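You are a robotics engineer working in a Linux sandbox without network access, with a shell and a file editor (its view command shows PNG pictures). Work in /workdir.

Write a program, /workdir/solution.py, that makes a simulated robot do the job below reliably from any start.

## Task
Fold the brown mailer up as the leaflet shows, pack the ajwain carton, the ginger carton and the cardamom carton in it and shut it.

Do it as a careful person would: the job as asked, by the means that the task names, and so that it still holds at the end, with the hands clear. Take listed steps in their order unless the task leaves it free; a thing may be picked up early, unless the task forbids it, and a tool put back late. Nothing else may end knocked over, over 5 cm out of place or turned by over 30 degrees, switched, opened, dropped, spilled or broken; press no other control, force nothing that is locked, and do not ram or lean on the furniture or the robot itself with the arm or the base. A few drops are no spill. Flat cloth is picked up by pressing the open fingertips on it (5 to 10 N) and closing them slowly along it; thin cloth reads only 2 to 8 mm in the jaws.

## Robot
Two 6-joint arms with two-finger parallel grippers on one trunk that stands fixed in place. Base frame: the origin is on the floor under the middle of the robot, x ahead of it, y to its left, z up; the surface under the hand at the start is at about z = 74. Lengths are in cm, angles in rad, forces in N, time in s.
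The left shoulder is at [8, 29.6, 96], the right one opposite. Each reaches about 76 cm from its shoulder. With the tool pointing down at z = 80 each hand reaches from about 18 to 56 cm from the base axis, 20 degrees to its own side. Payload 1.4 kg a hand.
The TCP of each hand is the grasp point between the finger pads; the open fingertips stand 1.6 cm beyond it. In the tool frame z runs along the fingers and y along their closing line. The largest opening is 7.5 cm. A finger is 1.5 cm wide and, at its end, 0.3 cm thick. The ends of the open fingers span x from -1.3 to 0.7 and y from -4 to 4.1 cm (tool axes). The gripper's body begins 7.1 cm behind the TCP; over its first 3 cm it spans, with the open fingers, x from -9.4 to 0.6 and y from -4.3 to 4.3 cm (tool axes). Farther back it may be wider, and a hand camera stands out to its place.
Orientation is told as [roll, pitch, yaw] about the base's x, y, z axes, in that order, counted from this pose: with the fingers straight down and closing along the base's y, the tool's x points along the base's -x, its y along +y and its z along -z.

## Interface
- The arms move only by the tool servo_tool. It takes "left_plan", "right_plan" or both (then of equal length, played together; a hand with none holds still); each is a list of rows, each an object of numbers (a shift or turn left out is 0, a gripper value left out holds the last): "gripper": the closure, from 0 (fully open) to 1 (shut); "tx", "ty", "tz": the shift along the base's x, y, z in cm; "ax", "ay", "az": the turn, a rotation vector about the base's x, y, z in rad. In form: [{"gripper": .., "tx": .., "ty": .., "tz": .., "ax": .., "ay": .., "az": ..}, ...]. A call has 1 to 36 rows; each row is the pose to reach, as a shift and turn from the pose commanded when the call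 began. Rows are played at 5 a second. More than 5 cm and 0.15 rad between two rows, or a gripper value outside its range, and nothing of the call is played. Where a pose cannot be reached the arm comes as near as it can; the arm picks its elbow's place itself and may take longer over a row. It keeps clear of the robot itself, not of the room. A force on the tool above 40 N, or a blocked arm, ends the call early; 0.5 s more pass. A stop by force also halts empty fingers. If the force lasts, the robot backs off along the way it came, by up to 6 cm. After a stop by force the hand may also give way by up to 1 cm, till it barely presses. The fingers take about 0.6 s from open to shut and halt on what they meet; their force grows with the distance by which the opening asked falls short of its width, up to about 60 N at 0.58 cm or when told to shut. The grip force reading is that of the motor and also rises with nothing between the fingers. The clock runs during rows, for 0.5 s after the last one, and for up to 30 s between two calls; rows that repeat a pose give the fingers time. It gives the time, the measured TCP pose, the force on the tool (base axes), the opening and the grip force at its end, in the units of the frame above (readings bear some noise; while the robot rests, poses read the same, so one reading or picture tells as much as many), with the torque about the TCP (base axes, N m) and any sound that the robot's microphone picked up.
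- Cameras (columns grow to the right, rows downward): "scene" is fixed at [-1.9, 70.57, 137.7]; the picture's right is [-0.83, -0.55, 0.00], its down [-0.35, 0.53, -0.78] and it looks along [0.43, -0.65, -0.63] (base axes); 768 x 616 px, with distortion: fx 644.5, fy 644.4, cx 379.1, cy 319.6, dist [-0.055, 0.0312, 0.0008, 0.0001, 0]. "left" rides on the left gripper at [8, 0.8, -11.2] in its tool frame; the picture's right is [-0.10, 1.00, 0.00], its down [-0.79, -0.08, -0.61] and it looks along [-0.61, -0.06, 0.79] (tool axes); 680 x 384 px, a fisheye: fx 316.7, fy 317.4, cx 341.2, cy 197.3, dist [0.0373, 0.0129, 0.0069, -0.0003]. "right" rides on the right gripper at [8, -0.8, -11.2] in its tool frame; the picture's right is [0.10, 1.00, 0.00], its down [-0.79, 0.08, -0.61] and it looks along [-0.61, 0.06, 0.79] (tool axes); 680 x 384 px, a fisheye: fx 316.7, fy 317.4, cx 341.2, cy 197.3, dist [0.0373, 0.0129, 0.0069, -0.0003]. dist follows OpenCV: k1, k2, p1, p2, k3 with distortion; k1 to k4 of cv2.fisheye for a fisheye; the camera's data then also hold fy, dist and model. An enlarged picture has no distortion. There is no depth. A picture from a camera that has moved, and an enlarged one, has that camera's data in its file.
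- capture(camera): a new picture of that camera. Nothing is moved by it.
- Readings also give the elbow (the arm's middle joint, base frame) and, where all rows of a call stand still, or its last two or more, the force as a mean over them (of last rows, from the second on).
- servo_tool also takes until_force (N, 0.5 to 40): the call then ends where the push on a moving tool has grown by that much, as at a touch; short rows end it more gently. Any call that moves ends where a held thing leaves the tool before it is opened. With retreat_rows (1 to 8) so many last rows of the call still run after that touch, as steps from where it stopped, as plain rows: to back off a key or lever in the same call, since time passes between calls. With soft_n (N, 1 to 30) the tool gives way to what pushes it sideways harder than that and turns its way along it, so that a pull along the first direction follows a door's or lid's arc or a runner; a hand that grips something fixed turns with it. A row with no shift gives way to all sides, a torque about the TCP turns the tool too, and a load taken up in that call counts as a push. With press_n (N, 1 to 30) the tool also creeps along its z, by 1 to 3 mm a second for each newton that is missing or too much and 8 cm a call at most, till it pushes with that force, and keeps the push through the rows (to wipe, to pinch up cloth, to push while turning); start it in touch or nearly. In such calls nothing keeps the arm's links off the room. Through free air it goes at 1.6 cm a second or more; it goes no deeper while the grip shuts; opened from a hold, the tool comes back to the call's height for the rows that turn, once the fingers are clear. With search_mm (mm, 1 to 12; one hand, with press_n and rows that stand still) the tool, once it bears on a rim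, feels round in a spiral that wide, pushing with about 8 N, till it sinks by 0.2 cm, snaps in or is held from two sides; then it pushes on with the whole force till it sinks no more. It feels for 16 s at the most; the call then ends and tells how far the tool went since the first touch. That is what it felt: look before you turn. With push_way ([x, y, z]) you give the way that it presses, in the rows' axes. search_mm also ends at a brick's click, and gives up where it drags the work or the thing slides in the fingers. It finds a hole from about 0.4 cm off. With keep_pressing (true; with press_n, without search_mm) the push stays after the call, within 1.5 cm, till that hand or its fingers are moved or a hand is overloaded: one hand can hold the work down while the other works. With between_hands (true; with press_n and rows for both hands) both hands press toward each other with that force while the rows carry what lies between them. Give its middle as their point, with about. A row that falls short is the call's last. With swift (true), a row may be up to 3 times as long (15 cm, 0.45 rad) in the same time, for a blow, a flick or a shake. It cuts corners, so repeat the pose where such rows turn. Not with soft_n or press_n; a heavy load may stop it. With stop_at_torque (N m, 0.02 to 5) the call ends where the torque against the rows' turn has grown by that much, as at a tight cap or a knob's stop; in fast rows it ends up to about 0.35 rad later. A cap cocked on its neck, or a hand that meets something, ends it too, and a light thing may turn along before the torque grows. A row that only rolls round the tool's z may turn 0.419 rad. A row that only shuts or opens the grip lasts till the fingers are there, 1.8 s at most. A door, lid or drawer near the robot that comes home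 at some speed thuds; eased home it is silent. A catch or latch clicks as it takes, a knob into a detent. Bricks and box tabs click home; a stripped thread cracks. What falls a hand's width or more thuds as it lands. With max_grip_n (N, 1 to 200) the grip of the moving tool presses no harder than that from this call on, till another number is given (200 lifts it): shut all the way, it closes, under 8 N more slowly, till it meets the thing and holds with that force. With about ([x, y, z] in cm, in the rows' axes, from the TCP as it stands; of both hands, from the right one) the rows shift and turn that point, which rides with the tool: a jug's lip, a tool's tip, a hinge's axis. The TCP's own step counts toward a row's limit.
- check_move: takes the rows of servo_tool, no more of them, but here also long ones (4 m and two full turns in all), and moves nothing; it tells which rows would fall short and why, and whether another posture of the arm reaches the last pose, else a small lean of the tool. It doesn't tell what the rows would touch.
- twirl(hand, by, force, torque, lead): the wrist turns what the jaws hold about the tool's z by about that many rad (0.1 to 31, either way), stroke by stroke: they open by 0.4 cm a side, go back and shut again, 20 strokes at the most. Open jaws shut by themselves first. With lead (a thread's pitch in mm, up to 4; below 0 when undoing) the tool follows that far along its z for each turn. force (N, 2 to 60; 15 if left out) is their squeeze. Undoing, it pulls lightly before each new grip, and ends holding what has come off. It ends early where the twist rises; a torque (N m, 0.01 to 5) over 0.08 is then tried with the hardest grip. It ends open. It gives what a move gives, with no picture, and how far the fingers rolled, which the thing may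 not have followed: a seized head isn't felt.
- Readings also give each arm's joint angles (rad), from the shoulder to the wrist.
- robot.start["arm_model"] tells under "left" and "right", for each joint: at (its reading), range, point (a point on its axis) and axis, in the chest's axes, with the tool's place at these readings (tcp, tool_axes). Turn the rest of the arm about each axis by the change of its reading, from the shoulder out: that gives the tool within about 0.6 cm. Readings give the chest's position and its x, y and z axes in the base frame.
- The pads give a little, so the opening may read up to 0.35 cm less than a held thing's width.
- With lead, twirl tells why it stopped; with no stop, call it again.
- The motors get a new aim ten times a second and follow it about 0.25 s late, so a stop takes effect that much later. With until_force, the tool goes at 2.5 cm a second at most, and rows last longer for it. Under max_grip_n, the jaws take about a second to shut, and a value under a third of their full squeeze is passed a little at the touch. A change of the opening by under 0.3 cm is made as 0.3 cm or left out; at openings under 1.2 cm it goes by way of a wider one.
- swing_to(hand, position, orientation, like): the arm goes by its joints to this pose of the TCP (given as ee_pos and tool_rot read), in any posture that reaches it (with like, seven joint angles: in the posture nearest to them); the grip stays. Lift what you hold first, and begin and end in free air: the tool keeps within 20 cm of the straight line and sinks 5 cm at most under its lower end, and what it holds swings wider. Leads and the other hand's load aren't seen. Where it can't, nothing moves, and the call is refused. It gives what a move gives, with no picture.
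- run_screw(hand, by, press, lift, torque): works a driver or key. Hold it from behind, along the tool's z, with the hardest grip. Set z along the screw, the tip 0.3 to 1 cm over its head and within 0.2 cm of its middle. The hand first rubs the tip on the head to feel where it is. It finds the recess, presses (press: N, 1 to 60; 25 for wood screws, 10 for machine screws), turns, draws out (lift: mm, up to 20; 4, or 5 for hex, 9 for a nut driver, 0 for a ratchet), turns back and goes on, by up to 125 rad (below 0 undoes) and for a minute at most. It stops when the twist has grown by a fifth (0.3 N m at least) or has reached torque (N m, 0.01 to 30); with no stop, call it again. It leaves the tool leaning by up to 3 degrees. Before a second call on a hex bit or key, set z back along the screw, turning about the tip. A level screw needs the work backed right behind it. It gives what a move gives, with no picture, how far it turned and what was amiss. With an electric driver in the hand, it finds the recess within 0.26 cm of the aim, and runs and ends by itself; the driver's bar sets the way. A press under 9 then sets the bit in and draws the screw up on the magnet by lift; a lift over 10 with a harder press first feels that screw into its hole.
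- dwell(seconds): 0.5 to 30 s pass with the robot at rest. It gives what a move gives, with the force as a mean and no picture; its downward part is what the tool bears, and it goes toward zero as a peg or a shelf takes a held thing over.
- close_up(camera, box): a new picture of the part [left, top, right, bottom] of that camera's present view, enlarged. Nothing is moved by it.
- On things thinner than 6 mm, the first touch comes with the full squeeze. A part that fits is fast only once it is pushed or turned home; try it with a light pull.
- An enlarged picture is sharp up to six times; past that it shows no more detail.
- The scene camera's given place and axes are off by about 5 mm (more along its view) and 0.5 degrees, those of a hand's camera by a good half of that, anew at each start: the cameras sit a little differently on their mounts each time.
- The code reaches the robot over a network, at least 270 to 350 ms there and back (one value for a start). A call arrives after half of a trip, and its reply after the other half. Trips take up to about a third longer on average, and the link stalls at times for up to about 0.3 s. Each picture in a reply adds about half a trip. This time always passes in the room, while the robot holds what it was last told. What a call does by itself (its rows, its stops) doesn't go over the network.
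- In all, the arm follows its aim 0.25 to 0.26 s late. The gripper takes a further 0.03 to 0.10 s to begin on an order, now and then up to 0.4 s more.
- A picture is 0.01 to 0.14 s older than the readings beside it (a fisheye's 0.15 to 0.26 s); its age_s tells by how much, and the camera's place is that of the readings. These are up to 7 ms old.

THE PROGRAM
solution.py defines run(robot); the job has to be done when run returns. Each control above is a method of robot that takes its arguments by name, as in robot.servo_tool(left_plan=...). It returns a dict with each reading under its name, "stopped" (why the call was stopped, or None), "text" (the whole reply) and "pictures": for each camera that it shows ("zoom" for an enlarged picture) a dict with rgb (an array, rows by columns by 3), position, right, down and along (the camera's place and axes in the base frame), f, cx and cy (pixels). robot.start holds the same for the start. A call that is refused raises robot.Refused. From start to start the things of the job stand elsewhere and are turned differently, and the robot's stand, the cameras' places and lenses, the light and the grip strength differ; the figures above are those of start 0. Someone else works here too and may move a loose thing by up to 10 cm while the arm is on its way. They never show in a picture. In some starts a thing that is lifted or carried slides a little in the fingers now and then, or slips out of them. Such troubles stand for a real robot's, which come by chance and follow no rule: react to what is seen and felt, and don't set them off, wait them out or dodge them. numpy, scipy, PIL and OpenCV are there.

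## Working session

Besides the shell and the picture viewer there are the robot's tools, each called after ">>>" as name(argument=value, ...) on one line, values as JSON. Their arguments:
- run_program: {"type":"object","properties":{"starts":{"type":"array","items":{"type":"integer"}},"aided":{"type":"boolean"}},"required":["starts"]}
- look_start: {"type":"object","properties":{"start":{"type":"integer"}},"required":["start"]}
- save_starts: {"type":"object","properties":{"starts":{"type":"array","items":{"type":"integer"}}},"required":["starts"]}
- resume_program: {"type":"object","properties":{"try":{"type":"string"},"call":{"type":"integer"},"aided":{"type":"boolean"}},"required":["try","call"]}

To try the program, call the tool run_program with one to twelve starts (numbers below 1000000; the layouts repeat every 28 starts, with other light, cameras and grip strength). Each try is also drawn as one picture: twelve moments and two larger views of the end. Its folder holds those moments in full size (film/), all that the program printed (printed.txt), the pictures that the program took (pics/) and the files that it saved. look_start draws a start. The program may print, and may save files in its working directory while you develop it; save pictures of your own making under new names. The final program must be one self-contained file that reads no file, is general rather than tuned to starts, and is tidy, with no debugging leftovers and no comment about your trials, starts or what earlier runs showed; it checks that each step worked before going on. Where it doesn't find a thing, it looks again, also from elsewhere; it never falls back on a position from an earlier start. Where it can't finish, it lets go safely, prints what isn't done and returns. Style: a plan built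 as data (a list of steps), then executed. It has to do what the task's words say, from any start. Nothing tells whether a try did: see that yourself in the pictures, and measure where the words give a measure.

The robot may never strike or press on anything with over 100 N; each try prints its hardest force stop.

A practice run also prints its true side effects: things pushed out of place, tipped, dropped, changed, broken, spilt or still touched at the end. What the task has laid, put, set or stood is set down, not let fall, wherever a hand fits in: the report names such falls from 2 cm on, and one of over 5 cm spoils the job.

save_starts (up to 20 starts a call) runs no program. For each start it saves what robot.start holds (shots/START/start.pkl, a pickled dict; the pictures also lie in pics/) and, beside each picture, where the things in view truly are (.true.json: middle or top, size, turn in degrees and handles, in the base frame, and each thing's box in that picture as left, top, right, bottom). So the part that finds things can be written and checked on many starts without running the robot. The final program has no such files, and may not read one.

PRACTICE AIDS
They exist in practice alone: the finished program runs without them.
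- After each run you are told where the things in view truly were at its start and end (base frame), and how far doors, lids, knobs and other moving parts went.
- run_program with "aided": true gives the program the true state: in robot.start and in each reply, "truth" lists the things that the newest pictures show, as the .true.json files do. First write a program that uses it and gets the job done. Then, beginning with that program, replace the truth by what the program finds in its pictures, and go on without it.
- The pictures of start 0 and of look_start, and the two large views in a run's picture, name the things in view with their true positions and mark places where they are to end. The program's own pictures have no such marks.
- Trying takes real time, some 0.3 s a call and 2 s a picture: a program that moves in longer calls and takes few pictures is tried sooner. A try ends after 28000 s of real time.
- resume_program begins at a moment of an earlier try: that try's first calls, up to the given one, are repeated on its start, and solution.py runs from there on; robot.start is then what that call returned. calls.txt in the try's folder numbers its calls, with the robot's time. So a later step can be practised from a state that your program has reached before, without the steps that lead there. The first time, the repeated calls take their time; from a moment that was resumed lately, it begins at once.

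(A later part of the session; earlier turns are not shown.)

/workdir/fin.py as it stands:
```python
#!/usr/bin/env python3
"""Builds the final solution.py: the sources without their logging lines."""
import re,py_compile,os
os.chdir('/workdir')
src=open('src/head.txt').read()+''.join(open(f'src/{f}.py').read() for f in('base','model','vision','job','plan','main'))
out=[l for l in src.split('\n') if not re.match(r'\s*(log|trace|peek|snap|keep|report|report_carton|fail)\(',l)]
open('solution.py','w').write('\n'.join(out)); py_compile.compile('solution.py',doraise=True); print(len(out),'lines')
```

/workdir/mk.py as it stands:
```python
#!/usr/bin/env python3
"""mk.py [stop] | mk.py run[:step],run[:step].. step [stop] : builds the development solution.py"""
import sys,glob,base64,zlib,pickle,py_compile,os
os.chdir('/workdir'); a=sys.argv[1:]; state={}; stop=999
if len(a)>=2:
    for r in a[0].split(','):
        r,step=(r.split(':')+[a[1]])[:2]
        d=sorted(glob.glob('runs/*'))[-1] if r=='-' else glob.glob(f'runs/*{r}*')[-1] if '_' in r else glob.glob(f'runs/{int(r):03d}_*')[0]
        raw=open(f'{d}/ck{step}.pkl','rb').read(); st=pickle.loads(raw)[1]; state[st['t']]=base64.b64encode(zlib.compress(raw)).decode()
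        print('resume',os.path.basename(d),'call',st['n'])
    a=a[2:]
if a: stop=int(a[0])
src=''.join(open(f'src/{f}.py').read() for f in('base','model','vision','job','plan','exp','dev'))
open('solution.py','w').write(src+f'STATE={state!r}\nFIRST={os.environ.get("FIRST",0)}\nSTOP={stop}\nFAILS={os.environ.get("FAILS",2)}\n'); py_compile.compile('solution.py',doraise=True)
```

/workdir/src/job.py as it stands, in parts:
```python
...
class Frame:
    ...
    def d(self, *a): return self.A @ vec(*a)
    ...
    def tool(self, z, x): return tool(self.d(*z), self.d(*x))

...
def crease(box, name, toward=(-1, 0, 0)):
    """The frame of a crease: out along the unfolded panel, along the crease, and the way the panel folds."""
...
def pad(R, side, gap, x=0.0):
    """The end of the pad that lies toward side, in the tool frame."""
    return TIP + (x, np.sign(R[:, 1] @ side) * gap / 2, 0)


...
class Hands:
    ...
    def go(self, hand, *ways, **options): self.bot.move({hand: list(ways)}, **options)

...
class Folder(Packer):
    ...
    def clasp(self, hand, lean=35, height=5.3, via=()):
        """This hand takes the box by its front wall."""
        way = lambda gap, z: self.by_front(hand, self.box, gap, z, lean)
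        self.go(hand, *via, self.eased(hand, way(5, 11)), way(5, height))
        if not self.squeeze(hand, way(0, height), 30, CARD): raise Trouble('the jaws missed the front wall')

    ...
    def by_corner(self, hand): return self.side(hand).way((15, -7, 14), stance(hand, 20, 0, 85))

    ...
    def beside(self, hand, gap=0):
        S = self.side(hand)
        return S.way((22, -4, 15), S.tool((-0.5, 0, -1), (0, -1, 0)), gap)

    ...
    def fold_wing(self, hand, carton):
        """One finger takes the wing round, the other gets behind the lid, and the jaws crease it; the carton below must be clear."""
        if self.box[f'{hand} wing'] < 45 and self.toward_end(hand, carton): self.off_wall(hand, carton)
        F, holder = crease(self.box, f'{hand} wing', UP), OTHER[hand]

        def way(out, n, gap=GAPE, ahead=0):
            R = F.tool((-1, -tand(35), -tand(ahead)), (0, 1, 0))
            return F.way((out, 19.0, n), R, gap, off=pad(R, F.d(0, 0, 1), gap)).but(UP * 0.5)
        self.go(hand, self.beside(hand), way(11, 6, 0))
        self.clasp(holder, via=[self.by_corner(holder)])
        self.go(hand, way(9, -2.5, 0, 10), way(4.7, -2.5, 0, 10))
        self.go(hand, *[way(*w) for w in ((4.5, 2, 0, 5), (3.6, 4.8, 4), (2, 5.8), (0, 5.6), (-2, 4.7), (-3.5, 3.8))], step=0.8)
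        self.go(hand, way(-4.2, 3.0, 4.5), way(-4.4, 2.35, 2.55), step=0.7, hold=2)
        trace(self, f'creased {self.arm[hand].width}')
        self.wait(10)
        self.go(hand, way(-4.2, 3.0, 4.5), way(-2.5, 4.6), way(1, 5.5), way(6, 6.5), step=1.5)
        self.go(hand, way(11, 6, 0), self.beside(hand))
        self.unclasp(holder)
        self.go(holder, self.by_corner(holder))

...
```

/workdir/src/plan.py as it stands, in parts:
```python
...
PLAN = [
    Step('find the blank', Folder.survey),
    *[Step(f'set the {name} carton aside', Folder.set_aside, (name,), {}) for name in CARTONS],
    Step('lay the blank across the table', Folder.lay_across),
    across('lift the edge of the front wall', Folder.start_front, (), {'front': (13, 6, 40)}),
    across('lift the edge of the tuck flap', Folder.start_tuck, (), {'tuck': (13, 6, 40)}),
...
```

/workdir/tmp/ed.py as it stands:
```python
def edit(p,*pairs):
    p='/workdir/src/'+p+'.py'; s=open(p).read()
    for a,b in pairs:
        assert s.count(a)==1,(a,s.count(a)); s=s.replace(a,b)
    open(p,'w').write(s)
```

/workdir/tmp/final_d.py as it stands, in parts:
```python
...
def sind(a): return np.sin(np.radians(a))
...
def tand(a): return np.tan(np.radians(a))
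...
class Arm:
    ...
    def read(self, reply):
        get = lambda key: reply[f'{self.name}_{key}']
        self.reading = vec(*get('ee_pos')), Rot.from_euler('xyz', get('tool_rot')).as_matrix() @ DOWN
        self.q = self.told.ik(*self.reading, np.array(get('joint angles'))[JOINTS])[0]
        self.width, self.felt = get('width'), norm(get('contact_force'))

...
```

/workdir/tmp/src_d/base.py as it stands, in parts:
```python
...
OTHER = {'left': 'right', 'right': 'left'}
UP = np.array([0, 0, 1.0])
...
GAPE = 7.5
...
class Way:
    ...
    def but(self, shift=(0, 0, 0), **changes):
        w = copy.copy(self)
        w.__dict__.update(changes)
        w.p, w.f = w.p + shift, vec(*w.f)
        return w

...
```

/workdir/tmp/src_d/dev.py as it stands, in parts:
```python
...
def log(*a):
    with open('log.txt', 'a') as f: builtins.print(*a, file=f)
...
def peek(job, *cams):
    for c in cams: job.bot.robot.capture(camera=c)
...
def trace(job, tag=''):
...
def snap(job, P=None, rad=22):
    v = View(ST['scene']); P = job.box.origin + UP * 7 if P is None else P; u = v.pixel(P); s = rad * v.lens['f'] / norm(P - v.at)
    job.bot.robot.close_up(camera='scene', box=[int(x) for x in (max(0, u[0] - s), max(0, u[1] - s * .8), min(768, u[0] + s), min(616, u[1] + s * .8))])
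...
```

>>> run_program(starts=[226,2,32,39,43,49], aided=true)

```text
start 226: the program ran to its end; ended at 196 s after 137 calls; force stops 0; side effects: none; picture: runs/124_start226/film.png
truly, at the start (base frame, cm): brown mailer middle [45.2, 12.0, 74.1], turned -80.0 degrees; ajwain carton middle [50.9, 43.2, 74.8], turned -30.0 degrees; brown mailer inside top [45.6, 12.1, 74.3], turned -80.0 degrees; ginger carton middle [64.2, 38.0, 74.8], turned 135.0 degrees; cardamom carton middle [55.7, -37.6, 74.8], turned -46.0 degrees; brown mailer right front ear middle [38.4, -1.4, 74.1], turned to -0.0 degrees (shut 90.0, open 0.0); brown mailer front wall middle [36.1, 10.4, 74.1], turned to -0.0 degrees (shut 90.0, open 0.0); brown mailer right outer wall middle [47.7, -1.3, 74.1], turned to -0.0 degrees (shut 90.0, open 0.0); brown mailer right wall top middle [48.4, -5.2, 74.1], turned to 0.0 degrees (shut 90.0, open 0.0); brown mailer right inner wall middle [49.1, -9.0, 74.1], turned to 0.0 degrees (shut 90.0, open 0.0); brown mailer left front ear middle [34.1, 22.2, 74.1], turned to -0.0 degrees (shut 90.0, open 0.0); brown mailer right back ear middle [56.4, 1.9, 74.1], turned to 0.0 degrees (shut 90.0, open 0.0); brown mailer left outer wall middle [42.8, 25.3, 74.1], turned to -0.0 degrees (shut 90.0, open 0.0); brown mailer back wall middle [54.4, 13.7, 74.1], turned to -0.0 degrees (shut 90.0, open 0.0); brown mailer left inner wall middle [41.4, 33.1, 74.1], turned to 0.0 degrees (shut 90.0, open 0.0); brown mailer left wall top middle [42.1, 29.2, 74.1], turned to 0.0 degrees (shut 90.0, open 0.0)
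truly, at the end (base frame, cm): brown mailer middle [45.2, 12.0, 74.1], turned -80.0 degrees; ajwain carton middle [41.3, 45.6, 74.8], turned 0.0 degrees; brown mailer inside top [45.6, 12.1, 74.3], turned -80.0 degrees; ginger carton middle [53.2, 45.6, 74.8], turned 180.0 degrees; cardamom carton middle [42.7, -46.0, 74.8], turned 0.0 degrees; brown mailer left outer wall middle [42.8, 25.3, 74.1], turned to -0.0 degrees (shut 90.0, open 0.0); brown mailer left wall top middle [42.1, 29.2, 74.1], turned to 0.0 degrees (shut 90.0, open 0.0); brown mailer left back ear middle [52.1, 25.5, 74.1], turned to 0.0 degrees (shut 90.0, open 0.0); brown mailer left inner wall middle [41.4, 33.1, 74.1], turned to 0.0 degrees (shut 90.0, open 0.0); brown mailer left front ear middle [34.1, 22.2, 74.1], turned to -0.0 degrees (shut 90.0, open 0.0); brown mailer back wall middle [54.4, 13.7, 74.1], turned to -0.0 degrees (shut 90.0, open 0.0); brown mailer left lid wing middle [61.3, 26.6, 74.1], turned to 0.0 degrees (shut 90.0, open 0.0); brown mailer front wall middle [36.1, 10.4, 74.1], turned to -0.0 degrees (shut 90.0, open 0.0); brown mailer right inner wall middle [49.1, -9.0, 74.1], turned to 0.0 degrees (shut 90.0, open 0.0); brown mailer right wall top middle [48.4, -5.2, 74.1], turned to 0.0 degrees (shut 90.0, open 0.0); brown mailer lid middle [63.4, 15.4, 74.1], turned to -0.0 degrees (shut 90.0, open 0.0)
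truly, parts that move: brown mailer right front ear turns from 90 (shut) to 0 (open) degrees: -0 at the start, -0 to -0 on the way, -0 at the end; brown mailer front wall turns from 90 (shut) to 0 (open) degrees: -0 at the start, -0 to -0 on the way, -0 at the end; brown mailer right outer wall turns from 90 (shut) to 0 (open) degrees: -0 at the start, -0 to -0 on the way, -0 at the end; brown mailer right wall top turns from 90 (shut) to 0 (open) degrees: 0 at the start, 0 to 0 on the way, 0 at the end; brown mailer right inner wall turns from 90 (shut) to 0 (open) degrees: 0 at the start, 0 to 0 on the way, 0 at the end; brown mailer left front ear turns from 90 (shut) to 0 (open) degrees: -0 at the start, -0 to -0 on the way, -0 at the end; brown mailer right back ear turns from 90 (shut) to 0 (open) degrees: 0 at the start, 0 to 0 on the way, 0 at the end; brown mailer left outer wall turns from 90 (shut) to 0 (open) degrees: -0 at the start, -0 to -0 on the way, -0 at the end

start 2: the program ran to its end; ended at 183 s after 132 calls; force stops 0; side effects: none; picture: runs/124_start2/film.png
truly, at the start (base frame, cm): brown mailer middle [45.2, 12.0, 74.1], turned -80.0 degrees; ajwain carton middle [50.9, 43.2, 74.8], turned -30.0 degrees; brown mailer inside top [45.6, 12.1, 74.3], turned -80.0 degrees; ginger carton middle [64.2, 38.0, 74.8], turned 135.0 degrees; cardamom carton middle [55.7, -37.6, 74.8], turned -46.0 degrees; brown mailer right front ear middle [38.4, -1.4, 74.1], turned to -0.0 degrees (shut 90.0, open 0.0); brown mailer front wall middle [36.1, 10.4, 74.1], turned to -0.0 degrees (shut 90.0, open 0.0); brown mailer right outer wall middle [47.7, -1.3, 74.1], turned to -0.0 degrees (shut 90.0, open 0.0); brown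 mailer right wall top middle [48.4, -5.2, 74.1], turned to 0.0 degrees (shut 90.0, open 0.0); brown mailer right inner wall middle [49.1, -9.0, 74.1], turned to 0.0 degrees (shut 90.0, open 0.0); brown mailer left front ear middle [34.1, 22.2, 74.1], turned to -0.0 degrees (shut 90.0, open 0.0); brown mailer left inner wall middle [41.4, 33.1, 74.1], turned to 0.0 degrees (shut 90.0, open 0.0); brown mailer right back ear middle [56.4, 1.9, 74.1], turned to 0.0 degrees (shut 90.0, open 0.0); brown mailer left outer wall middle [42.8, 25.3, 74.1], turned to -0.0 degrees (shut 90.0, open 0.0); brown mailer back wall middle [54.4, 13.7, 74.1], turned to -0.0 degrees (shut 90.0, open 0.0); brown mailer left wall top middle [42.1, 29.2, 74.1], turned to 0.0 degrees (shut 90.0, open 0.0)
truly, at the end (base frame, cm): brown mailer middle [45.2, 12.0, 74.1], turned -80.0 degrees; ajwain carton middle [42.7, 45.4, 74.8], turned 0.0 degrees; brown mailer inside top [45.6, 12.1, 74.3], turned -80.0 degrees; ginger carton middle [54.6, 45.4, 74.8], turned -180.0 degrees; cardamom carton middle [41.9, -45.9, 74.8], turned -1.0 degrees; brown mailer left outer wall middle [42.8, 25.3, 74.1], turned to -0.0 degrees (shut 90.0, open 0.0); brown mailer left wall top middle [42.1, 29.2, 74.1], turned to 0.0 degrees (shut 90.0, open 0.0); brown mailer left back ear middle [52.1, 25.5, 74.1], turned to 0.0 degrees (shut 90.0, open 0.0); brown mailer left inner wall middle [41.4, 33.1, 74.1], turned to 0.0 degrees (shut 90.0, open 0.0); brown mailer left front ear middle [34.1, 22.2, 74.1], turned to -0.0 degrees (shut 90.0, open 0.0); brown mailer back wall middle [54.4, 13.7, 74.1], turned to -0.0 degrees (shut 90.0, open 0.0); brown mailer front wall middle [36.1, 10.4, 74.1], turned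 to -0.0 degrees (shut 90.0, open 0.0); brown mailer left lid wing middle [61.3, 26.6, 74.1], turned to 0.0 degrees (shut 90.0, open 0.0); brown mailer right inner wall middle [49.1, -9.0, 74.1], turned to 0.0 degrees (shut 90.0, open 0.0); brown mailer lid middle [63.4, 15.4, 74.1], turned to -0.0 degrees (shut 90.0, open 0.0); brown mailer right wall top middle [48.4, -5.2, 74.1], turned to 0.0 degrees (shut 90.0, open 0.0)
truly, parts that move: brown mailer right front ear turns from 90 (shut) to 0 (open) degrees: -0 at the start, -0 to -0 on the way, -0 at the end; brown mailer front wall turns from 90 (shut) to 0 (open) degrees: -0 at the start, -0 to -0 on the way, -0 at the end; brown mailer right outer wall turns from 90 (shut) to 0 (open) degrees: -0 at the start, -0 to -0 on the way, -0 at the end; brown mailer right wall top turns from 90 (shut) to 0 (open) degrees: 0 at the start, 0 to 0 on the way, 0 at the end; brown mailer right inner wall turns from 90 (shut) to 0 (open) degrees: 0 at the start, 0 to 0 on the way, 0 at the end; brown mailer left front ear turns from 90 (shut) to 0 (open) degrees: -0 at the start, -0 to -0 on the way, -0 at the end; brown mailer left inner wall turns from 90 (shut) to 0 (open) degrees: 0 at the start, 0 to 0 on the way, 0 at the end; brown mailer right back ear turns from 90 (shut) to 0 (open) degrees: 0 at the start, 0 to 0 on the way, 0 at the end

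start 32: the program ran to its end; ended at 174 s after 127 calls; force stops 0; side effects: none; picture: runs/124_start32/film.png
truly, at the start (base frame, cm): brown mailer middle [45.7, 2.5, 74.1], turned -133.0 degrees; ajwain carton middle [41.1, 31.4, 74.8], turned 73.0 degrees; brown mailer inside top [45.9, 2.2, 74.3], turned -133.0 degrees; ginger carton middle [66.1, 34.0, 74.8], turned -157.0 degrees; cardamom carton middle [33.1, -29.0, 74.8], turned 112.0 degrees; brown mailer right wall top middle [33.7, -10.3, 74.1], turned to 0.0 degrees (shut 90.0, open 0.0); brown mailer right inner wall middle [31.1, -13.2, 74.1], turned to 0.0 degrees (shut 90.0, open 0.0); brown mailer right outer wall middle [36.5, -7.4, 74.1], turned to -0.0 degrees (shut 90.0, open 0.0); brown mailer right front ear middle [30.8, 0.0, 74.1], turned to -0.0 degrees (shut 90.0, open 0.0); brown mailer right back ear middle [44.2, -12.5, 74.1], turned to 0.0 degrees (shut 90.0, open 0.0); brown mailer front wall middle [38.9, 8.8, 74.1], turned to 0.0 degrees (shut 90.0, open 0.0); brown mailer right lid wing middle [51.3, -18.4, 74.1], turned to 0.0 degrees (shut 90.0, open 0.0); brown mailer back wall middle [52.5, -3.8, 74.1], turned to -0.0 degrees (shut 90.0, open 0.0); brown mailer lid middle [59.2, -10.1, 74.1], turned to -0.0 degrees (shut 90.0, open 0.0); brown mailer left front ear middle [47.1, 17.6, 74.1], turned to -0.0 degrees (shut 90.0, open 0.0); brown mailer left outer wall middle [54.9, 12.4, 74.1], turned to -0.0 degrees (shut 90.0, open 0.0)
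truly, at the end (base frame, cm): brown mailer middle [45.7, 2.5, 74.1], turned -133.0 degrees; ajwain carton middle [38.9, 45.5, 74.8], turned 0.0 degrees; brown mailer inside top [45.9, 2.2, 74.3], turned -133.0 degrees; ginger carton middle [52.9, 45.5, 74.8], turned -180.0 degrees; cardamom carton middle [38.5, -45.7, 74.8], turned 179.0 degrees; brown mailer left front ear middle [47.1, 17.6, 74.1], turned to -0.0 degrees (shut 90.0, open 0.0); brown mailer right lid wing middle [51.3, -18.4, 74.1], turned to 0.0 degrees (shut 90.0, open 0.0); brown mailer right back ear middle [44.2, -12.5, 74.1], turned to 0.0 degrees (shut 90.0, open 0.0); brown mailer right inner wall middle [31.1, -13.2, 74.1], turned to 0.0 degrees (shut 90.0, open 0.0); brown mailer front wall middle [38.9, 8.8, 74.1], turned to 0.0 degrees (shut 90.0, open 0.0); brown mailer right wall top middle [33.7, -10.3, 74.1], turned to 0.0 degrees (shut 90.0, open 0.0); brown mailer right outer wall middle [36.5, -7.4, 74.1], turned to -0.0 degrees (shut 90.0, open 0.0); brown mailer left outer wall middle [54.9, 12.4, 74.1], turned to -0.0 degrees (shut 90.0, open 0.0); brown mailer left wall top middle [57.6, 15.3, 74.1], turned to 0.0 degrees (shut 90.0, open 0.0); brown mailer left inner wall middle [60.2, 18.2, 74.1], turned to 0.0 degrees (shut 90.0, open 0.0); brown mailer lid middle [59.2, -10.1, 74.1], turned to -0.0 degrees (shut 90.0, open 0.0)
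truly, parts that move: brown mailer right wall top turns from 90 (shut) to 0 (open) degrees: 0 at the start, 0 to 0 on the way, 0 at the end; brown mailer right inner wall turns from 90 (shut) to 0 (open) degrees: 0 at the start, 0 to 0 on the way, 0 at the end; brown mailer right outer wall turns from 90 (shut) to 0 (open) degrees: -0 at the start, -0 to -0 on the way, -0 at the end; brown mailer right front ear turns from 90 (shut) to 0 (open) degrees: -0 at the start, -0 to -0 on the way, -0 at the end; brown mailer right back ear turns from 90 (shut) to 0 (open) degrees: 0 at the start, 0 to 0 on the way, 0 at the end; brown mailer front wall turns from 90 (shut) to 0 (open) degrees: 0 at the start, 0 to 0 on the way, 0 at the end; brown mailer right lid wing turns from 90 (shut) to 0 (open) degrees: 0 at the start, 0 to 0 on the way, 0 at the end; brown mailer back wall turns from 90 (shut) to 0 (open) degrees: -0 at the start, -0 to -0 on the way, -0 at the end

start 39: the program ran to its end; ended at 153 s after 107 calls; force stops 0; side effects: none; picture: runs/124_start39/film.png
truly, at the start (base frame, cm): brown mailer middle [36.9, 6.3, 74.1], turned -65.0 degrees; ajwain carton middle [42.6, 42.5, 74.8], turned -5.0 degrees; brown mailer inside top [37.3, 6.5, 74.3], turned -65.0 degrees; ginger carton middle [40.3, 32.7, 74.8], turned -4.0 degrees; cardamom carton middle [37.3, -37.2, 74.8], turned 104.0 degrees; brown mailer right front ear middle [33.6, -8.4, 74.1], turned to -0.0 degrees (shut 90.0, open 0.0); brown mailer left back ear middle [40.3, 21.1, 74.1], turned to 0.0 degrees (shut 90.0, open 0.0); brown mailer left wall top middle [29.7, 22.3, 74.1], turned to 0.0 degrees (shut 90.0, open 0.0); brown mailer left outer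 wall middle [31.3, 18.6, 74.1], turned to -0.0 degrees (shut 90.0, open 0.0); brown mailer left inner wall middle [28.0, 25.8, 74.1], turned to 0.0 degrees (shut 90.0, open 0.0); brown mailer right outer wall middle [42.5, -5.9, 74.1], turned to -0.0 degrees (shut 90.0, open 0.0); brown mailer front wall middle [28.5, 2.5, 74.1], turned to 0.0 degrees (shut 90.0, open 0.0); brown mailer right wall top middle [44.2, -9.6, 74.1], turned to 0.0 degrees (shut 90.0, open 0.0); brown mailer left lid wing middle [48.9, 24.4, 74.1], turned to 0.0 degrees (shut 90.0, open 0.0); brown mailer right inner wall middle [45.8, -13.1, 74.1], turned to 0.0 degrees (shut 90.0, open 0.0); brown mailer back wall middle [45.4, 10.2, 74.1], turned to -0.0 degrees (shut 90.0, open 0.0)
truly, at the end (base frame, cm): brown mailer middle [36.9, 6.3, 74.1], turned -65.0 degrees; ajwain carton middle [42.6, 42.5, 74.8], turned -5.0 degrees; brown mailer inside top [37.3, 6.5, 74.3], turned -65.0 degrees; ginger carton middle [54.7, 46.1, 74.8], turned 0.0 degrees; cardamom carton middle [38.9, -45.4, 74.8], turned -180.0 degrees; brown mailer left back ear middle [40.3, 21.1, 74.1], turned to 0.0 degrees (shut 90.0, open 0.0); brown mailer left lid wing middle [48.9, 24.4, 74.1], turned to 0.0 degrees (shut 90.0, open 0.0); brown mailer left outer wall middle [31.3, 18.6, 74.1], turned to -0.0 degrees (shut 90.0, open 0.0); brown mailer left wall top middle [29.7, 22.3, 74.1], turned to 0.0 degrees (shut 90.0, open 0.0); brown mailer right inner wall middle [45.8, -13.1, 74.1], turned to 0.0 degrees (shut 90.0, open 0.0); brown mailer left inner wall middle [28.0, 25.8, 74.1], turned to 0.0 degrees (shut 90.0, open 0.0); brown mailer back wall middle [45.4, 10.2, 74.1], turned to -0.0 degrees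 (shut 90.0, open 0.0); brown mailer right wall top middle [44.2, -9.6, 74.1], turned to 0.0 degrees (shut 90.0, open 0.0); brown mailer lid middle [53.7, 14.0, 74.1], turned to -0.0 degrees (shut 90.0, open 0.0); brown mailer right front ear middle [33.6, -8.4, 74.1], turned to -0.0 degrees (shut 90.0, open 0.0); brown mailer right outer wall middle [42.5, -5.9, 74.1], turned to -0.0 degrees (shut 90.0, open 0.0)
truly, parts that move: brown mailer right front ear turns from 90 (shut) to 0 (open) degrees: -0 at the start, -0 to -0 on the way, -0 at the end; brown mailer left back ear turns from 90 (shut) to 0 (open) degrees: 0 at the start, 0 to 0 on the way, 0 at the end; brown mailer left wall top turns from 90 (shut) to 0 (open) degrees: 0 at the start, 0 to 0 on the way, 0 at the end; brown mailer left outer wall turns from 90 (shut) to 0 (open) degrees: -0 at the start, -0 to -0 on the way, -0 at the end; brown mailer left inner wall turns from 90 (shut) to 0 (open) degrees: 0 at the start, 0 to 0 on the way, 0 at the end; brown mailer right outer wall turns from 90 (shut) to 0 (open) degrees: -0 at the start, -0 to -0 on the way, -0 at the end; brown mailer front wall turns from 90 (shut) to 0 (open) degrees: 0 at the start, 0 to 0 on the way, 0 at the end; brown mailer right wall top turns from 90 (shut) to 0 (open) degrees: 0 at the start, 0 to 0 on the way, 0 at the end

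start 43: the program ran to its end; ended at 165 s after 113 calls; force stops 0; side effects: none; picture: runs/124_start43/film.png
truly, at the start (base frame, cm): brown mailer middle [43.4, 12.4, 74.1], turned 48.0 degrees; ajwain carton middle [32.1, 44.7, 74.8], turned -98.0 degrees; brown mailer inside top [43.1, 12.7, 74.3], turned 48.0 degrees; ginger carton middle [41.9, 47.8, 74.8], turned -37.0 degrees; cardamom carton middle [44.5, -16.1, 74.8], turned -113.0 degrees; brown mailer left inner wall middle [29.0, -3.5, 74.1], turned to 0.0 degrees (shut 90.0, open 0.0); brown mailer left wall top middle [31.6, -0.6, 74.1], turned to 0.0 degrees (shut 90.0, open 0.0); brown mailer left outer wall middle [34.3, 2.4, 74.1], turned to -0.0 degrees (shut 90.0, open 0.0); brown mailer left back ear middle [28.5, 9.6, 74.1], turned to 0.0 degrees (shut 90.0, open 0.0); brown mailer tuck flap middle [23.2, 30.6, 74.1], turned to -0.0 degrees (shut 90.0, open 0.0); brown mailer lid middle [29.7, 24.8, 74.1], turned to -0.0 degrees (shut 90.0, open 0.0); brown mailer left front ear middle [42.1, -2.7, 74.1], turned to -0.0 degrees (shut 90.0, open 0.0); brown mailer left lid wing middle [22.1, 16.3, 74.1], turned to 0.0 degrees (shut 90.0, open 0.0); brown mailer right lid wing middle [37.4, 33.2, 74.1], turned to 0.0 degrees (shut 90.0, open 0.0); brown mailer back wall middle [36.5, 18.6, 74.1], turned to -0.0 degrees (shut 90.0, open 0.0); brown mailer right back ear middle [44.6, 27.4, 74.1], turned to 0.0 degrees (shut 90.0, open 0.0)
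truly, at the end (base frame, cm): brown mailer middle [43.4, 12.4, 74.1], turned 48.0 degrees; ajwain carton middle [32.1, 44.7, 74.8], turned -98.0 degrees; brown mailer inside top [43.1, 12.7, 74.3], turned 48.0 degrees; ginger carton middle [41.9, 47.8, 74.8], turned -37.0 degrees; cardamom carton middle [38.7, -45.6, 74.8], turned 179.0 degrees; brown mailer right back ear middle [44.6, 27.4, 74.1], turned to 0.0 degrees (shut 90.0, open 0.0); brown mailer back wall middle [36.5, 18.6, 74.1], turned to -0.0 degrees (shut 90.0, open 0.0); brown mailer right lid wing middle [37.4, 33.2, 74.1], turned to 0.0 degrees (shut 90.0, open 0.0); brown mailer lid middle [29.7, 24.8, 74.1], turned to -0.0 degrees (shut 90.0, open 0.0); brown mailer right outer wall middle [52.4, 22.4, 74.1], turned to -0.0 degrees (shut 90.0, open 0.0); brown mailer right wall top middle [55.1, 25.4, 74.1], turned to 0.0 degrees (shut 90.0, open 0.0); brown mailer right inner wall middle [57.7, 28.3, 74.1], turned to 0.0 degrees (shut 90.0, open 0.0); brown mailer tuck flap middle [23.2, 30.6, 74.1], turned to -0.0 degrees (shut 90.0, open 0.0); brown mailer left back ear middle [28.5, 9.6, 74.1], turned to 0.0 degrees (shut 90.0, open 0.0); brown mailer right front ear middle [58.2, 15.2, 74.1], turned to -0.0 degrees (shut 90.0, open 0.0); brown mailer front wall middle [50.2, 6.2, 74.1], turned to 0.0 degrees (shut 90.0, open 0.0)
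truly, parts that move: brown mailer left inner wall turns from 90 (shut) to 0 (open) degrees: 0 at the start, 0 to 0 on the way, 0 at the end; brown mailer left wall top turns from 90 (shut) to 0 (open) degrees: 0 at the start, 0 to 0 on the way, 0 at the end; brown mailer left outer wall turns from 90 (shut) to 0 (open) degrees: -0 at the start, -0 to -0 on the way, -0 at the end; brown mailer left back ear turns from 90 (shut) to 0 (open) degrees: 0 at the start, 0 to 0 on the way, 0 at the end; brown mailer tuck flap turns from 90 (shut) to 0 (open) degrees: -0 at the start, -0 to -0 on the way, -0 at the end; brown mailer lid turns from 90 (shut) to 0 (open) degrees: -0 at the start, -0 to -0 on the way, -0 at the end; brown mailer left front ear turns from 90 (shut) to 0 (open) degrees: -0 at the start, -0 to -0 on the way, -0 at the end; brown mailer left lid wing turns from 90 (shut) to 0 (open) degrees: 0 at the start, 0 to 0 on the way, 0 at the end

start 49: the program ran to its end; ended at 170 s after 118 calls; force stops 0; side effects: none; picture: runs/124_start49/film.png
truly, at the start (base frame, cm): brown mailer middle [44.2, -9.6, 74.1], turned -24.0 degrees; ajwain carton middle [23.2, 13.3, 74.8], turned 24.0 degrees; brown mailer inside top [44.4, -9.2, 74.3], turned -24.0 degrees; ginger carton middle [25.4, 33.5, 74.8], turned -61.0 degrees; cardamom carton middle [22.4, -41.4, 74.8], turned -121.0 degrees; brown mailer left back ear middle [37.0, 3.7, 74.1], turned to 0.0 degrees (shut 90.0, open 0.0); brown mailer left lid wing middle [41.3, 11.9, 74.1], turned to 0.0 degrees (shut 90.0, open 0.0); brown mailer left wall top middle [28.2, -2.4, 74.1], turned to 0.0 degrees (shut 90.0, open 0.0); brown mailer left inner wall middle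 [24.7, -0.8, 74.1], turned to 0.0 degrees (shut 90.0, open 0.0); brown mailer left outer wall middle [31.9, -4.1, 74.1], turned to -0.0 degrees (shut 90.0, open 0.0); brown mailer front wall middle [40.4, -18.0, 74.1], turned to 0.0 degrees (shut 90.0, open 0.0); brown mailer left front ear middle [29.5, -13.0, 74.1], turned to -0.0 degrees (shut 90.0, open 0.0); brown mailer back wall middle [48.0, -1.1, 74.1], turned to -0.0 degrees (shut 90.0, open 0.0); brown mailer lid middle [51.7, 7.3, 74.1], turned to -0.0 degrees (shut 90.0, open 0.0); brown mailer right front ear middle [51.4, -22.8, 74.1], turned to -0.0 degrees (shut 90.0, open 0.0); brown mailer tuck flap middle [55.3, 15.3, 74.1], turned to -0.0 degrees (shut 90.0, open 0.0)
truly, at the end (base frame, cm): brown mailer middle [44.2, -9.6, 74.1], turned -24.0 degrees; ajwain carton middle [38.8, 45.5, 74.8], turned 0.0 degrees; brown mailer inside top [44.4, -9.2, 74.3], turned -24.0 degrees; ginger carton middle [52.8, 45.4, 74.8], turned 0.0 degrees; cardamom carton middle [30.2, -41.6, 74.8], turned -121.0 degrees; brown mailer front wall middle [40.4, -18.0, 74.1], turned to 0.0 degrees (shut 90.0, open 0.0); brown mailer right front ear middle [51.4, -22.8, 74.1], turned to -0.0 degrees (shut 90.0, open 0.0); brown mailer left lid wing middle [41.3, 11.9, 74.1], turned to 0.0 degrees (shut 90.0, open 0.0); brown mailer left front ear middle [29.5, -13.0, 74.1], turned to -0.0 degrees (shut 90.0, open 0.0); brown mailer tuck flap middle [55.3, 15.3, 74.1], turned to -0.0 degrees (shut 90.0, open 0.0); brown mailer right outer wall middle [56.5, -15.1, 74.1], turned to -0.0 degrees (shut 90.0, open 0.0); brown mailer lid middle [51.7, 7.3, 74.1], turned to -0.0 degrees (shut 90.0, open 0.0); brown mailer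 left back ear middle [37.0, 3.7, 74.1], turned to 0.0 degrees (shut 90.0, open 0.0); brown mailer right wall top middle [60.2, -16.7, 74.1], turned to 0.0 degrees (shut 90.0, open 0.0); brown mailer left outer wall middle [31.9, -4.1, 74.1], turned to -0.0 degrees (shut 90.0, open 0.0); brown mailer right inner wall middle [63.7, -18.3, 74.1], turned to 0.0 degrees (shut 90.0, open 0.0)
truly, parts that move: brown mailer left back ear turns from 90 (shut) to 0 (open) degrees: 0 at the start, 0 to 0 on the way, 0 at the end; brown mailer left lid wing turns from 90 (shut) to 0 (open) degrees: 0 at the start, 0 to 0 on the way, 0 at the end; brown mailer left wall top turns from 90 (shut) to 0 (open) degrees: 0 at the start, 0 to 0 on the way, 0 at the end; brown mailer left inner wall turns from 90 (shut) to 0 (open) degrees: 0 at the start, 0 to 0 on the way, 0 at the end; brown mailer left outer wall turns from 90 (shut) to 0 (open) degrees: -0 at the start, -0 to -0 on the way, -0 at the end; brown mailer front wall turns from 90 (shut) to 0 (open) degrees: 0 at the start, 0 to 0 on the way, 0 at the end; brown mailer left front ear turns from 90 (shut) to 0 (open) degrees: -0 at the start, -0 to -0 on the way, -0 at the end; brown mailer back wall turns from 90 (shut) to 0 (open) degrees: -0 at the start, -0 to -0 on the way, -0 at the end
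```

```bash
cd /workdir; grep -h "draw\|TROUBLE\|FAIL\|STOP" runs/124_*/log.txt | cut -c1-150; sed -n 4,24p runs/124_start226/log.txt | cut -c1-100; FAILS=2 ./mk.py 105_start63 23 2>&1 | tail -1; ls runs/103_start63/ck2*.pkl runs/117_start219/ck2*.pkl; grep -n "^\[2[3-6]" runs/117_start219/log.txt
```

```text
  draw ginger [ 64.2  38.6 -44.2] [-1.  0.  0.]
  draw ginger [ 63.8  38.6 -44.6] [-1.  0.  0.]
TROUBLE the jaws missed the cardamom carton
  draw ginger [ 25.4  34.2 -61.1] [1. 0. 0.]
  draw cardamom [ 22.8 -41.2  58.5] [1. 0. 0.]
  end M0.0,0.0 y0
[1] set the ajwain carton aside call 29 t=44
   TEXT every row is in reach
  saw ajwain [ 50.6  43.9 -30.4] err 0.2,0.4,-1
   TEXT every row is in reach
  look1 45.4,12.1,-79 leak0.1 err 0.2,-0.1,0.1
  end M-0.2,-0.2 y-0
[2] set the ginger carton aside call 36 t=54
   TEXT every row is in reach
  saw ginger [ 63.6  38.8 -44.2] err -0.2,0.3,0
   TEXT every row is in reach
  saw ajwain [ 50.7  43.8 -30.4] err 0.2,0.3,-1
   TEXT every row is in reach
   TEXT every row is in reach
  saw ajwain [ 50.7  43.8 -30. ] err 0.2,0.3,-1
   TEXT every row is in reach
   TEXT every row is in reach
  squeezed 5.1 |l -30.9,10.3,0.3 P0,0,0
  in jaws [  1.   -0.3 -29.6] 4.94
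  put |l -34.4,0.7,0.3 e0.1,-0.5,-0.2 P0,0,0
   TEXT every row is in reach
resume 105_start63 call 583
runs/103_start63/ck2.pkl
runs/103_start63/ck20.pkl
runs/103_start63/ck21.pkl
runs/103_start63/ck22.pkl
runs/103_start63/ck23.pkl
runs/103_start63/ck24.pkl
runs/103_start63/ck25.pkl
runs/103_start63/ck26.pkl
runs/103_start63/ck27.pkl
runs/103_start63/ck28.pkl
runs/103_start63/ck29.pkl
runs/117_start219/ck2.pkl
runs/117_start219/ck20.pkl
runs/117_start219/ck21.pkl
runs/117_start219/ck22.pkl
runs/117_start219/ck23.pkl
runs/117_start219/ck24.pkl
runs/117_start219/ck25.pkl
runs/117_start219/ck26.pkl
runs/117_start219/ck27.pkl
runs/117_start219/ck28.pkl
runs/117_start219/ck29.pkl
185:[23] keep the ajwain carton off the right wall call 445 t=948
188:[24] keep the ginger carton off the left wall call 445 t=948
191:[25] fold the left lid wing call 445 t=948
202:[26] fold the right lid wing call 491 t=1065
```

```bash
cd /workdir; cat src/exp.py; cat > src/exp.py <<'EOF'

def _fw(self, hand, carton):
    F, holder = crease(self.box, f'{hand} wing', UP), OTHER[hand]
    log('  est lid', self.box['lid']); trace(self, 'start')
    def way(out, n, gap=GAPE, ahead=0):
        R = F.tool((-1, -tand(35), -tand(ahead)), (0, 1, 0))
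        return F.way((out, 19.0, n), R, gap, off=pad(R, F.d(0, 0, 1), gap)).but(UP * 0.5)
    self.go(hand, self.beside(hand), way(11, 6, 0))
    self.clasp(holder, via=[self.by_corner(holder)])
    self.go(hand, way(9, -2.5, 0, 10), way(4.7, -2.5, 0, 10)); trace(self, 'behind')
    for w in ((4.5, 2, 0, 5), (3.6, 4.8, 4), (2, 5.8), (0, 5.6), (-2, 4.7), (-3.5, 3.8)):
        self.go(hand, way(*w), step=0.8); trace(self, str(w))
        if w[0] in (3.6, 2): snap(self)
    self.go(hand, way(-4.2, 3.0, 4.5), way(-4.4, 2.35, 2.55), step=0.7, hold=2)
    trace(self, f'creased {self.arm[hand].width}')
    raise Halt
PLAN[25] = PLAN[25]._replace(move=_fw)
EOF
FAILS=0 ./mk.py 117_start219 25 26
```

```text
resume 117_start219 call 445
```

>>> resume_program(try="117_start219", call=445, aided=true)

```text
start 219: the program ran to its end; ended at 976 s after 14 calls; force stops 0; side effects: mailer front is still touched; mailer lid is still touched; mailer left dust is still touched; picture: runs/125_start219/film.png
truly, at the start (base frame, cm): brown mailer middle [43.7, -6.1, 74.1], turned -81.0 degrees; ajwain carton middle [53.4, 18.2, 74.8], turned 136.0 degrees; brown mailer inside top [44.1, -6.0, 74.3], turned -81.0 degrees; ginger carton middle [44.7, 37.7, 74.8], turned 56.0 degrees; cardamom carton middle [42.5, -41.9, 74.8], turned -119.0 degrees; brown mailer left front ear middle [32.8, 4.3, 74.1], turned to -0.0 degrees (shut 90.0, open 0.0); brown mailer left inner wall middle [40.3, 15.0, 74.1], turned to 0.0 degrees (shut 90.0, open 0.0); brown mailer left wall top middle [40.9, 11.2, 74.1], turned to 0.0 degrees (shut 90.0, open 0.0); brown mailer left outer wall middle [41.6, 7.2, 74.1], turned to -0.0 degrees (shut 90.0, open 0.0);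 brown mailer front wall middle [34.6, -7.6, 74.1], turned to 0.0 degrees (shut 90.0, open 0.0); brown mailer right front ear middle [36.6, -19.4, 74.1], turned to -0.0 degrees (shut 90.0, open 0.0); brown mailer right outer wall middle [45.9, -19.4, 74.1], turned to -0.0 degrees (shut 90.0, open 0.0); brown mailer left back ear middle [50.8, 7.3, 74.1], turned to 0.0 degrees (shut 90.0, open 0.0); brown mailer right wall top middle [46.5, -23.3, 74.1], turned to 0.0 degrees (shut 90.0, open 0.0); brown mailer right inner wall middle [47.2, -27.2, 74.1], turned to 0.0 degrees (shut 90.0, open 0.0); brown mailer back wall middle [52.9, -4.6, 74.1], turned to -0.0 degrees (shut 90.0, open 0.0)
truly, at the end (base frame, cm): brown mailer middle [41.3, -0.7, 74.1], turned -92.0 degrees; ajwain carton middle [41.7, -6.4, 75.1], turned -178.0 degrees; brown mailer inside top [41.7, -0.7, 74.3], turned -92.0 degrees; ginger carton middle [42.1, 4.7, 75.1], turned -4.0 degrees; cardamom carton middle [41.6, -0.9, 75.1], turned 179.0 degrees; brown mailer left lid wing middle [47.5, 5.4, 87.1], turned to 149.7 degrees (shut 90.0, open 0.0); brown mailer right front ear middle [37.9, -10.1, 77.6], turned to 89.5 degrees (shut 90.0, open 0.0); brown mailer front wall middle [35.7, -0.5, 77.8], turned to 90.4 degrees (shut 90.0, open 0.0); brown mailer lid middle [48.6, -1.0, 86.8], turned to -14.0 degrees (shut 90.0, open 0.0); brown mailer right wall top middle [41.0, -10.2, 81.4], turned to 90.5 degrees (shut 90.0, open 0.0); brown mailer right inner wall middle [41.0, -9.9, 77.9], turned to 88.9 degrees (shut 90.0, open 0.0); brown mailer right outer wall middle [41.0, -10.6, 77.8], turned to 89.6 degrees (shut 90.0, open 0.0); brown mailer tuck flap middle [50.3, -1.1, 95.3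], turned to 11.6 degrees (shut 90.0, open 0.0); brown mailer left wall top middle [41.7, 8.8, 81.4], turned to 90.9 degrees (shut 90.0, open 0.0); brown mailer right back ear middle [44.2, -10.4, 77.7], turned to 89.5 degrees (shut 90.0, open 0.0); brown mailer left back ear middle [44.9, 8.7, 77.7], turned to 89.5 degrees (shut 90.0, open 0.0)
truly, parts that move: brown mailer left front ear turns from 90 (shut) to 0 (open) degrees: -0 at the start, -39.5 to 155.5 on the way, 89.5 at the end; brown mailer left inner wall turns from 90 (shut) to 0 (open) degrees: 0 at the start, 0 to 109.5 on the way, 88.5 at the end; brown mailer left wall top turns from 90 (shut) to 0 (open) degrees: 0 at the start, 0 to 99.5 on the way, 90.9 at the end; brown mailer left outer wall turns from 90 (shut) to 0 (open) degrees: -0 at the start, -0 to 90.3 on the way, 89.6 at the end; brown mailer front wall turns from 90 (shut) to 0 (open) degrees: 0 at the start, 0 to 149.9 on the way, 90.4 at the end; brown mailer right front ear turns from 90 (shut) to 0 (open) degrees: -0 at the start, -39.5 to 158.7 on the way, 89.5 at the end; brown mailer right outer wall turns from 90 (shut) to 0 (open) degrees: -0 at the start, -0 to 90.3 on the way, 89.6 at the end; brown mailer left back ear turns from 90 (shut) to 0 (open) degrees: 0 at the start, -67.6 to 152.6 on the way, 89.5 at the end
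```

```bash
cd /workdir; cat runs/125_start219/log.txt | cut -c1-170; ls runs/125_start219/pics; ls runs | tail -3; cat src/exp.py | head -5
```

```text
[25] fold the left lid wing call 445 t=949
  est lid -14.906810689420151
  start
  squeezed 0.26 M0,-0.1 y1 |l -19.7,1.7,15.1 P-0,0,0 |r 4.1,-5.9,5.1 P0,-0,0
  behind |l -13.4,9.7,12.4 e0.1,-0.2,-0.7 P-1,-1,1
  (4.5, 2, 0, 5) M0,-0.2 y1 tilt1 B=91 lw=10 |l -13.4,5.6,13.6 e-0.2,0.1,-0.7 P0,-1,0 |r 4.1,-5.9,5.1 P0,0,-0
  (3.6, 4.8, 4) M-0.1,-0.3 y2 tilt2 F=91 lw=18 |l -13.0,3.6,14.8 e-0.7,0.8,-0.3 P2,-2,0
  (2, 5.8) M-0.1,-0.4 y2 tilt1 Lid=0 lw=34 |l -11.7,2.8,15.1 e-1.0,0.9,-0.3 P4,-1,-0
  (0, 5.6) M0.2,-0.3 y1 tilt1 lw=54 |l -10.2,3.3,14.8 e-1.5,1.3,-0.5 P5,-3,-1
  (-2, 4.7) M0.6,0.0 y-1 Lid=-11 lw=113 |l -6.9,3.0,14.7 e-0.2,0.0,-0.4 P1,0,1 |r 4.4,-6.0,5.1 e0.4,-0.3,-0.2 P-1,1,-2
  (-3.5, 3.8) Lid=-13 lw=132 |l -5.6,3.8,14.4 e-0.4,0.0,-0.4 P2,1,0
  creased 2.55 Lid=-14 lw=150 |l -4.8,5.2,13.7 e-0.5,0.0,-0.7 P2,1,-0
501_right.json
501_right.png
509_zoom.json
509_zoom.png
512_zoom.json
512_zoom.png
124_start43
124_start49
125_start219

def _fw(self, hand, carton):
    F, holder = crease(self.box, f'{hand} wing', UP), OTHER[hand]
    log('  est lid', self.box['lid']); trace(self, 'start')
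    def way(out, n, gap=GAPE, ahead=0):
```

```bash
cd /workdir; cp src/exp.py tmp/exp_wing.py; python3 - <<'EOF'
import sys; sys.path.insert(0,'tmp')
from ed import edit
edit('job',
('''        self.go(hand, *[way(*w) for w in ((4.5, 2, 0, 5), (3.6, 4.8, 4), (2, 5.8), (0, 5.6), (-2, 4.7), (-3.5, 3.8))], step=0.8)
''','''        give = 6.5 * sind(np.clip(-7 - self.box['lid'], 0, 10))      # a lid that leans back comes upright before its wing bends
        sweep = (4.5, 2, 0, 5), (3.9, 4.8 + give, 4), (2.3, 5.8 + give), (0, 5.6 + give / 2), (-2, 4.7), (-3.5, 3.8)
        self.go(hand, *[way(*w) for w in sweep], step=0.8)
'''))
s=open('tmp/exp_wing.py').read()
s=s.replace("    for w in ((4.5, 2, 0, 5), (3.6, 4.8, 4), (2, 5.8), (0, 5.6), (-2, 4.7), (-3.5, 3.8)):","    give = 6.5 * sind(np.clip(-7 - self.box['lid'], 0, 10))\n    for w in (4.5, 2, 0, 5), (3.9, 4.8 + give, 4), (2.3, 5.8 + give), (0, 5.6 + give / 2), (-2, 4.7), (-3.5, 3.8):").replace("if w[0] in (3.6, 2): snap(self)","peek(self, 'scene')").replace("; trace(self, str(w))\n        peek(self, 'scene')","; peek(self, 'scene'); trace(self, str(np.round(w, 1)))")
open('src/exp.py','w').write(s)
EOF
FAILS=0 ./mk.py 117_start219 25 26
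```

```text
resume 117_start219 call 445
```

>>> resume_program(try="117_start219", call=445, aided=true)

```text
start 219: the program ran to its end; ended at 978 s after 18 calls; force stops 0; side effects: mailer front is still touched; mailer lid is still touched; mailer left dust is still touched; picture: runs/126_start219/film.png
truly, at the start (base frame, cm): brown mailer middle [43.7, -6.1, 74.1], turned -81.0 degrees; ajwain carton middle [53.4, 18.2, 74.8], turned 136.0 degrees; brown mailer inside top [44.1, -6.0, 74.3], turned -81.0 degrees; ginger carton middle [44.7, 37.7, 74.8], turned 56.0 degrees; cardamom carton middle [42.5, -41.9, 74.8], turned -119.0 degrees; brown mailer left front ear middle [32.8, 4.3, 74.1], turned to -0.0 degrees (shut 90.0, open 0.0); brown mailer left inner wall middle [40.3, 15.0, 74.1], turned to 0.0 degrees (shut 90.0, open 0.0); brown mailer left wall top middle [40.9, 11.2, 74.1], turned to 0.0 degrees (shut 90.0, open 0.0); brown mailer left outer wall middle [41.6, 7.2, 74.1], turned to -0.0 degrees (shut 90.0, open 0.0); brown mailer front wall middle [34.6, -7.6, 74.1], turned to 0.0 degrees (shut 90.0, open 0.0); brown mailer right front ear middle [36.6, -19.4, 74.1], turned to -0.0 degrees (shut 90.0, open 0.0); brown mailer right outer wall middle [45.9, -19.4, 74.1], turned to -0.0 degrees (shut 90.0, open 0.0); brown mailer left back ear middle [50.8, 7.3, 74.1], turned to 0.0 degrees (shut 90.0, open 0.0); brown mailer right wall top middle [46.5, -23.3, 74.1], turned to 0.0 degrees (shut 90.0, open 0.0); brown mailer right inner wall middle [47.2, -27.2, 74.1], turned to 0.0 degrees (shut 90.0, open 0.0); brown mailer back wall middle [52.9, -4.6, 74.1], turned to -0.0 degrees (shut 90.0, open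 0.0)
truly, at the end (base frame, cm): brown mailer middle [41.2, -0.6, 74.1], turned -92.0 degrees; ajwain carton middle [41.6, -6.2, 75.1], turned -178.0 degrees; brown mailer inside top [41.6, -0.6, 74.3], turned -92.0 degrees; ginger carton middle [41.9, 4.9, 75.1], turned -4.0 degrees; cardamom carton middle [41.4, -0.7, 75.1], turned 180.0 degrees; brown mailer left lid wing middle [47.5, 5.6, 87.0], turned to 151.8 degrees (shut 90.0, open 0.0); brown mailer right front ear middle [37.8, -10.0, 77.6], turned to 89.5 degrees (shut 90.0, open 0.0); brown mailer front wall middle [35.5, -0.4, 77.8], turned to 90.5 degrees (shut 90.0, open 0.0); brown mailer lid middle [48.6, -0.8, 86.7], turned to -15.0 degrees (shut 90.0, open 0.0); brown mailer right wall top middle [40.9, -10.1, 81.4], turned to 90.5 degrees (shut 90.0, open 0.0); brown mailer right inner wall middle [40.9, -9.7, 77.9], turned to 88.9 degrees (shut 90.0, open 0.0); brown mailer right outer wall middle [40.9, -10.4, 77.8], turned to 89.6 degrees (shut 90.0, open 0.0); brown mailer tuck flap middle [50.4, -0.8, 95.2], turned to 11.7 degrees (shut 90.0, open 0.0); brown mailer right back ear middle [44.1, -10.2, 77.7], turned to 89.5 degrees (shut 90.0, open 0.0); brown mailer left wall top middle [41.4, 8.9, 81.4], turned to 90.9 degrees (shut 90.0, open 0.0); brown mailer left back ear middle [44.6, 8.9, 77.7], turned to 89.5 degrees (shut 90.0, open 0.0)
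truly, parts that move: brown mailer left front ear turns from 90 (shut) to 0 (open) degrees: -0 at the start, -0 to 89.5 on the way, 89.5 at the end; brown mailer left inner wall turns from 90 (shut) to 0 (open) degrees: 0 at the start, 0 to 88.5 on the way, 88.5 at the end; brown mailer left wall top turns from 90 (shut) to 0 (open) degrees: 0 at the start, 0 to 90.9 on the way, 90.9 at the end; brown mailer left outer wall turns from 90 (shut) to 0 (open) degrees: -0 at the start, -0 to 89.6 on the way, 89.6 at the end; brown mailer front wall turns from 90 (shut) to 0 (open) degrees: 0 at the start, 0 to 91 on the way, 90.5 at the end; brown mailer right front ear turns from 90 (shut) to 0 (open) degrees: -0 at the start, -0 to 89.5 on the way, 89.5 at the end; brown mailer right outer wall turns from 90 (shut) to 0 (open) degrees: -0 at the start, -0 to 89.6 on the way, 89.6 at the end; brown mailer left back ear turns from 90 (shut) to 0 (open) degrees: 0 at the start, 0 to 89.5 on the way, 89.5 at the end
```

```bash
cd /workdir; cat runs/126_start219/log.txt | cut -c1-170
```

```text
[25] fold the left lid wing call 445 t=949
  est lid -14.906810689420151
  start
  squeezed 0.26 M0,-0.1 y1 |l -19.7,1.7,15.1 P-0,0,0 |r 4.0,-5.9,5.2 P0,0,0
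  behind |l -13.4,9.6,12.4 e0.1,-0.2,-0.7 P-1,-1,1
  [4.5 2.  0.  5. ] M0.1,-0.3 y1 F=90 B=91 lw=10 |l -13.4,5.6,13.6 e-0.1,0.1,-0.7 P0,-1,1
  [3.9 5.7 4. ] M-0.1,-0.6 y2 tilt1 Lid=0 lw=19 |l -13.1,2.9,15.0 e-0.5,0.9,-0.3 P1,-3,1
  [2.3 6.7] M0,-0.6 y2 tilt1 lw=48 |l -11.8,1.6,15.3 e-0.7,0.6,-0.3 P3,-1,0
  [0. 6.] M0.4,-0.4 y-0 Lid=-4 lw=83 |l -9.5,2.2,15.0 e-0.8,0.6,-0.4 P3,-0,0 |r 4.3,-6.2,5.1 e0.3,-0.5,-0.2 P-1,1,-2
  [-2.   4.7] M0.4,-0.3 y-0 Lid=-11 lw=116 |l -7.1,3.0,14.7 e-0.4,0.0,-0.4 P1,1,1
  [-3.5  3.8] M0.4,-0.2 y-0 Lid=-13 lw=136 |l -5.6,3.9,14.4 e-0.4,0.1,-0.4 P2,1,0
  creased 2.52 M0.5,-0.1 y-1 Lid=-15 lw=152 |l -4.7,5.1,13.8 e-0.4,0,-0.6 P2,1,-0
```

```bash
cd /workdir; echo > src/exp.py; FAILS=0 ./mk.py; ./dry.py 2 23 | cut -c1-200; ./fin.py; cp solution.py tmp/final_e.py; rm -rf tmp/src_e; cp -r src tmp/src_e; python3 -m pyflakes solution.py 2>/dev/null; grep -n "log(\|trace(\|peek\|snap(" solution.py; wc solution.py
```

```text
2 last 28 968s ajw[44 46] draw gin[57 38] gin[54 49] car[ 44 -43]
23 last 28 933s ajw[54 46] gin[36 49]
1619 lines
447:    r, g, b = np.moveaxis(np.log(rgb + 4.0), -1, 0)
641:        pale = np.log(near.min(2) + 8)
 1618 11478 86485 solution.py
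```

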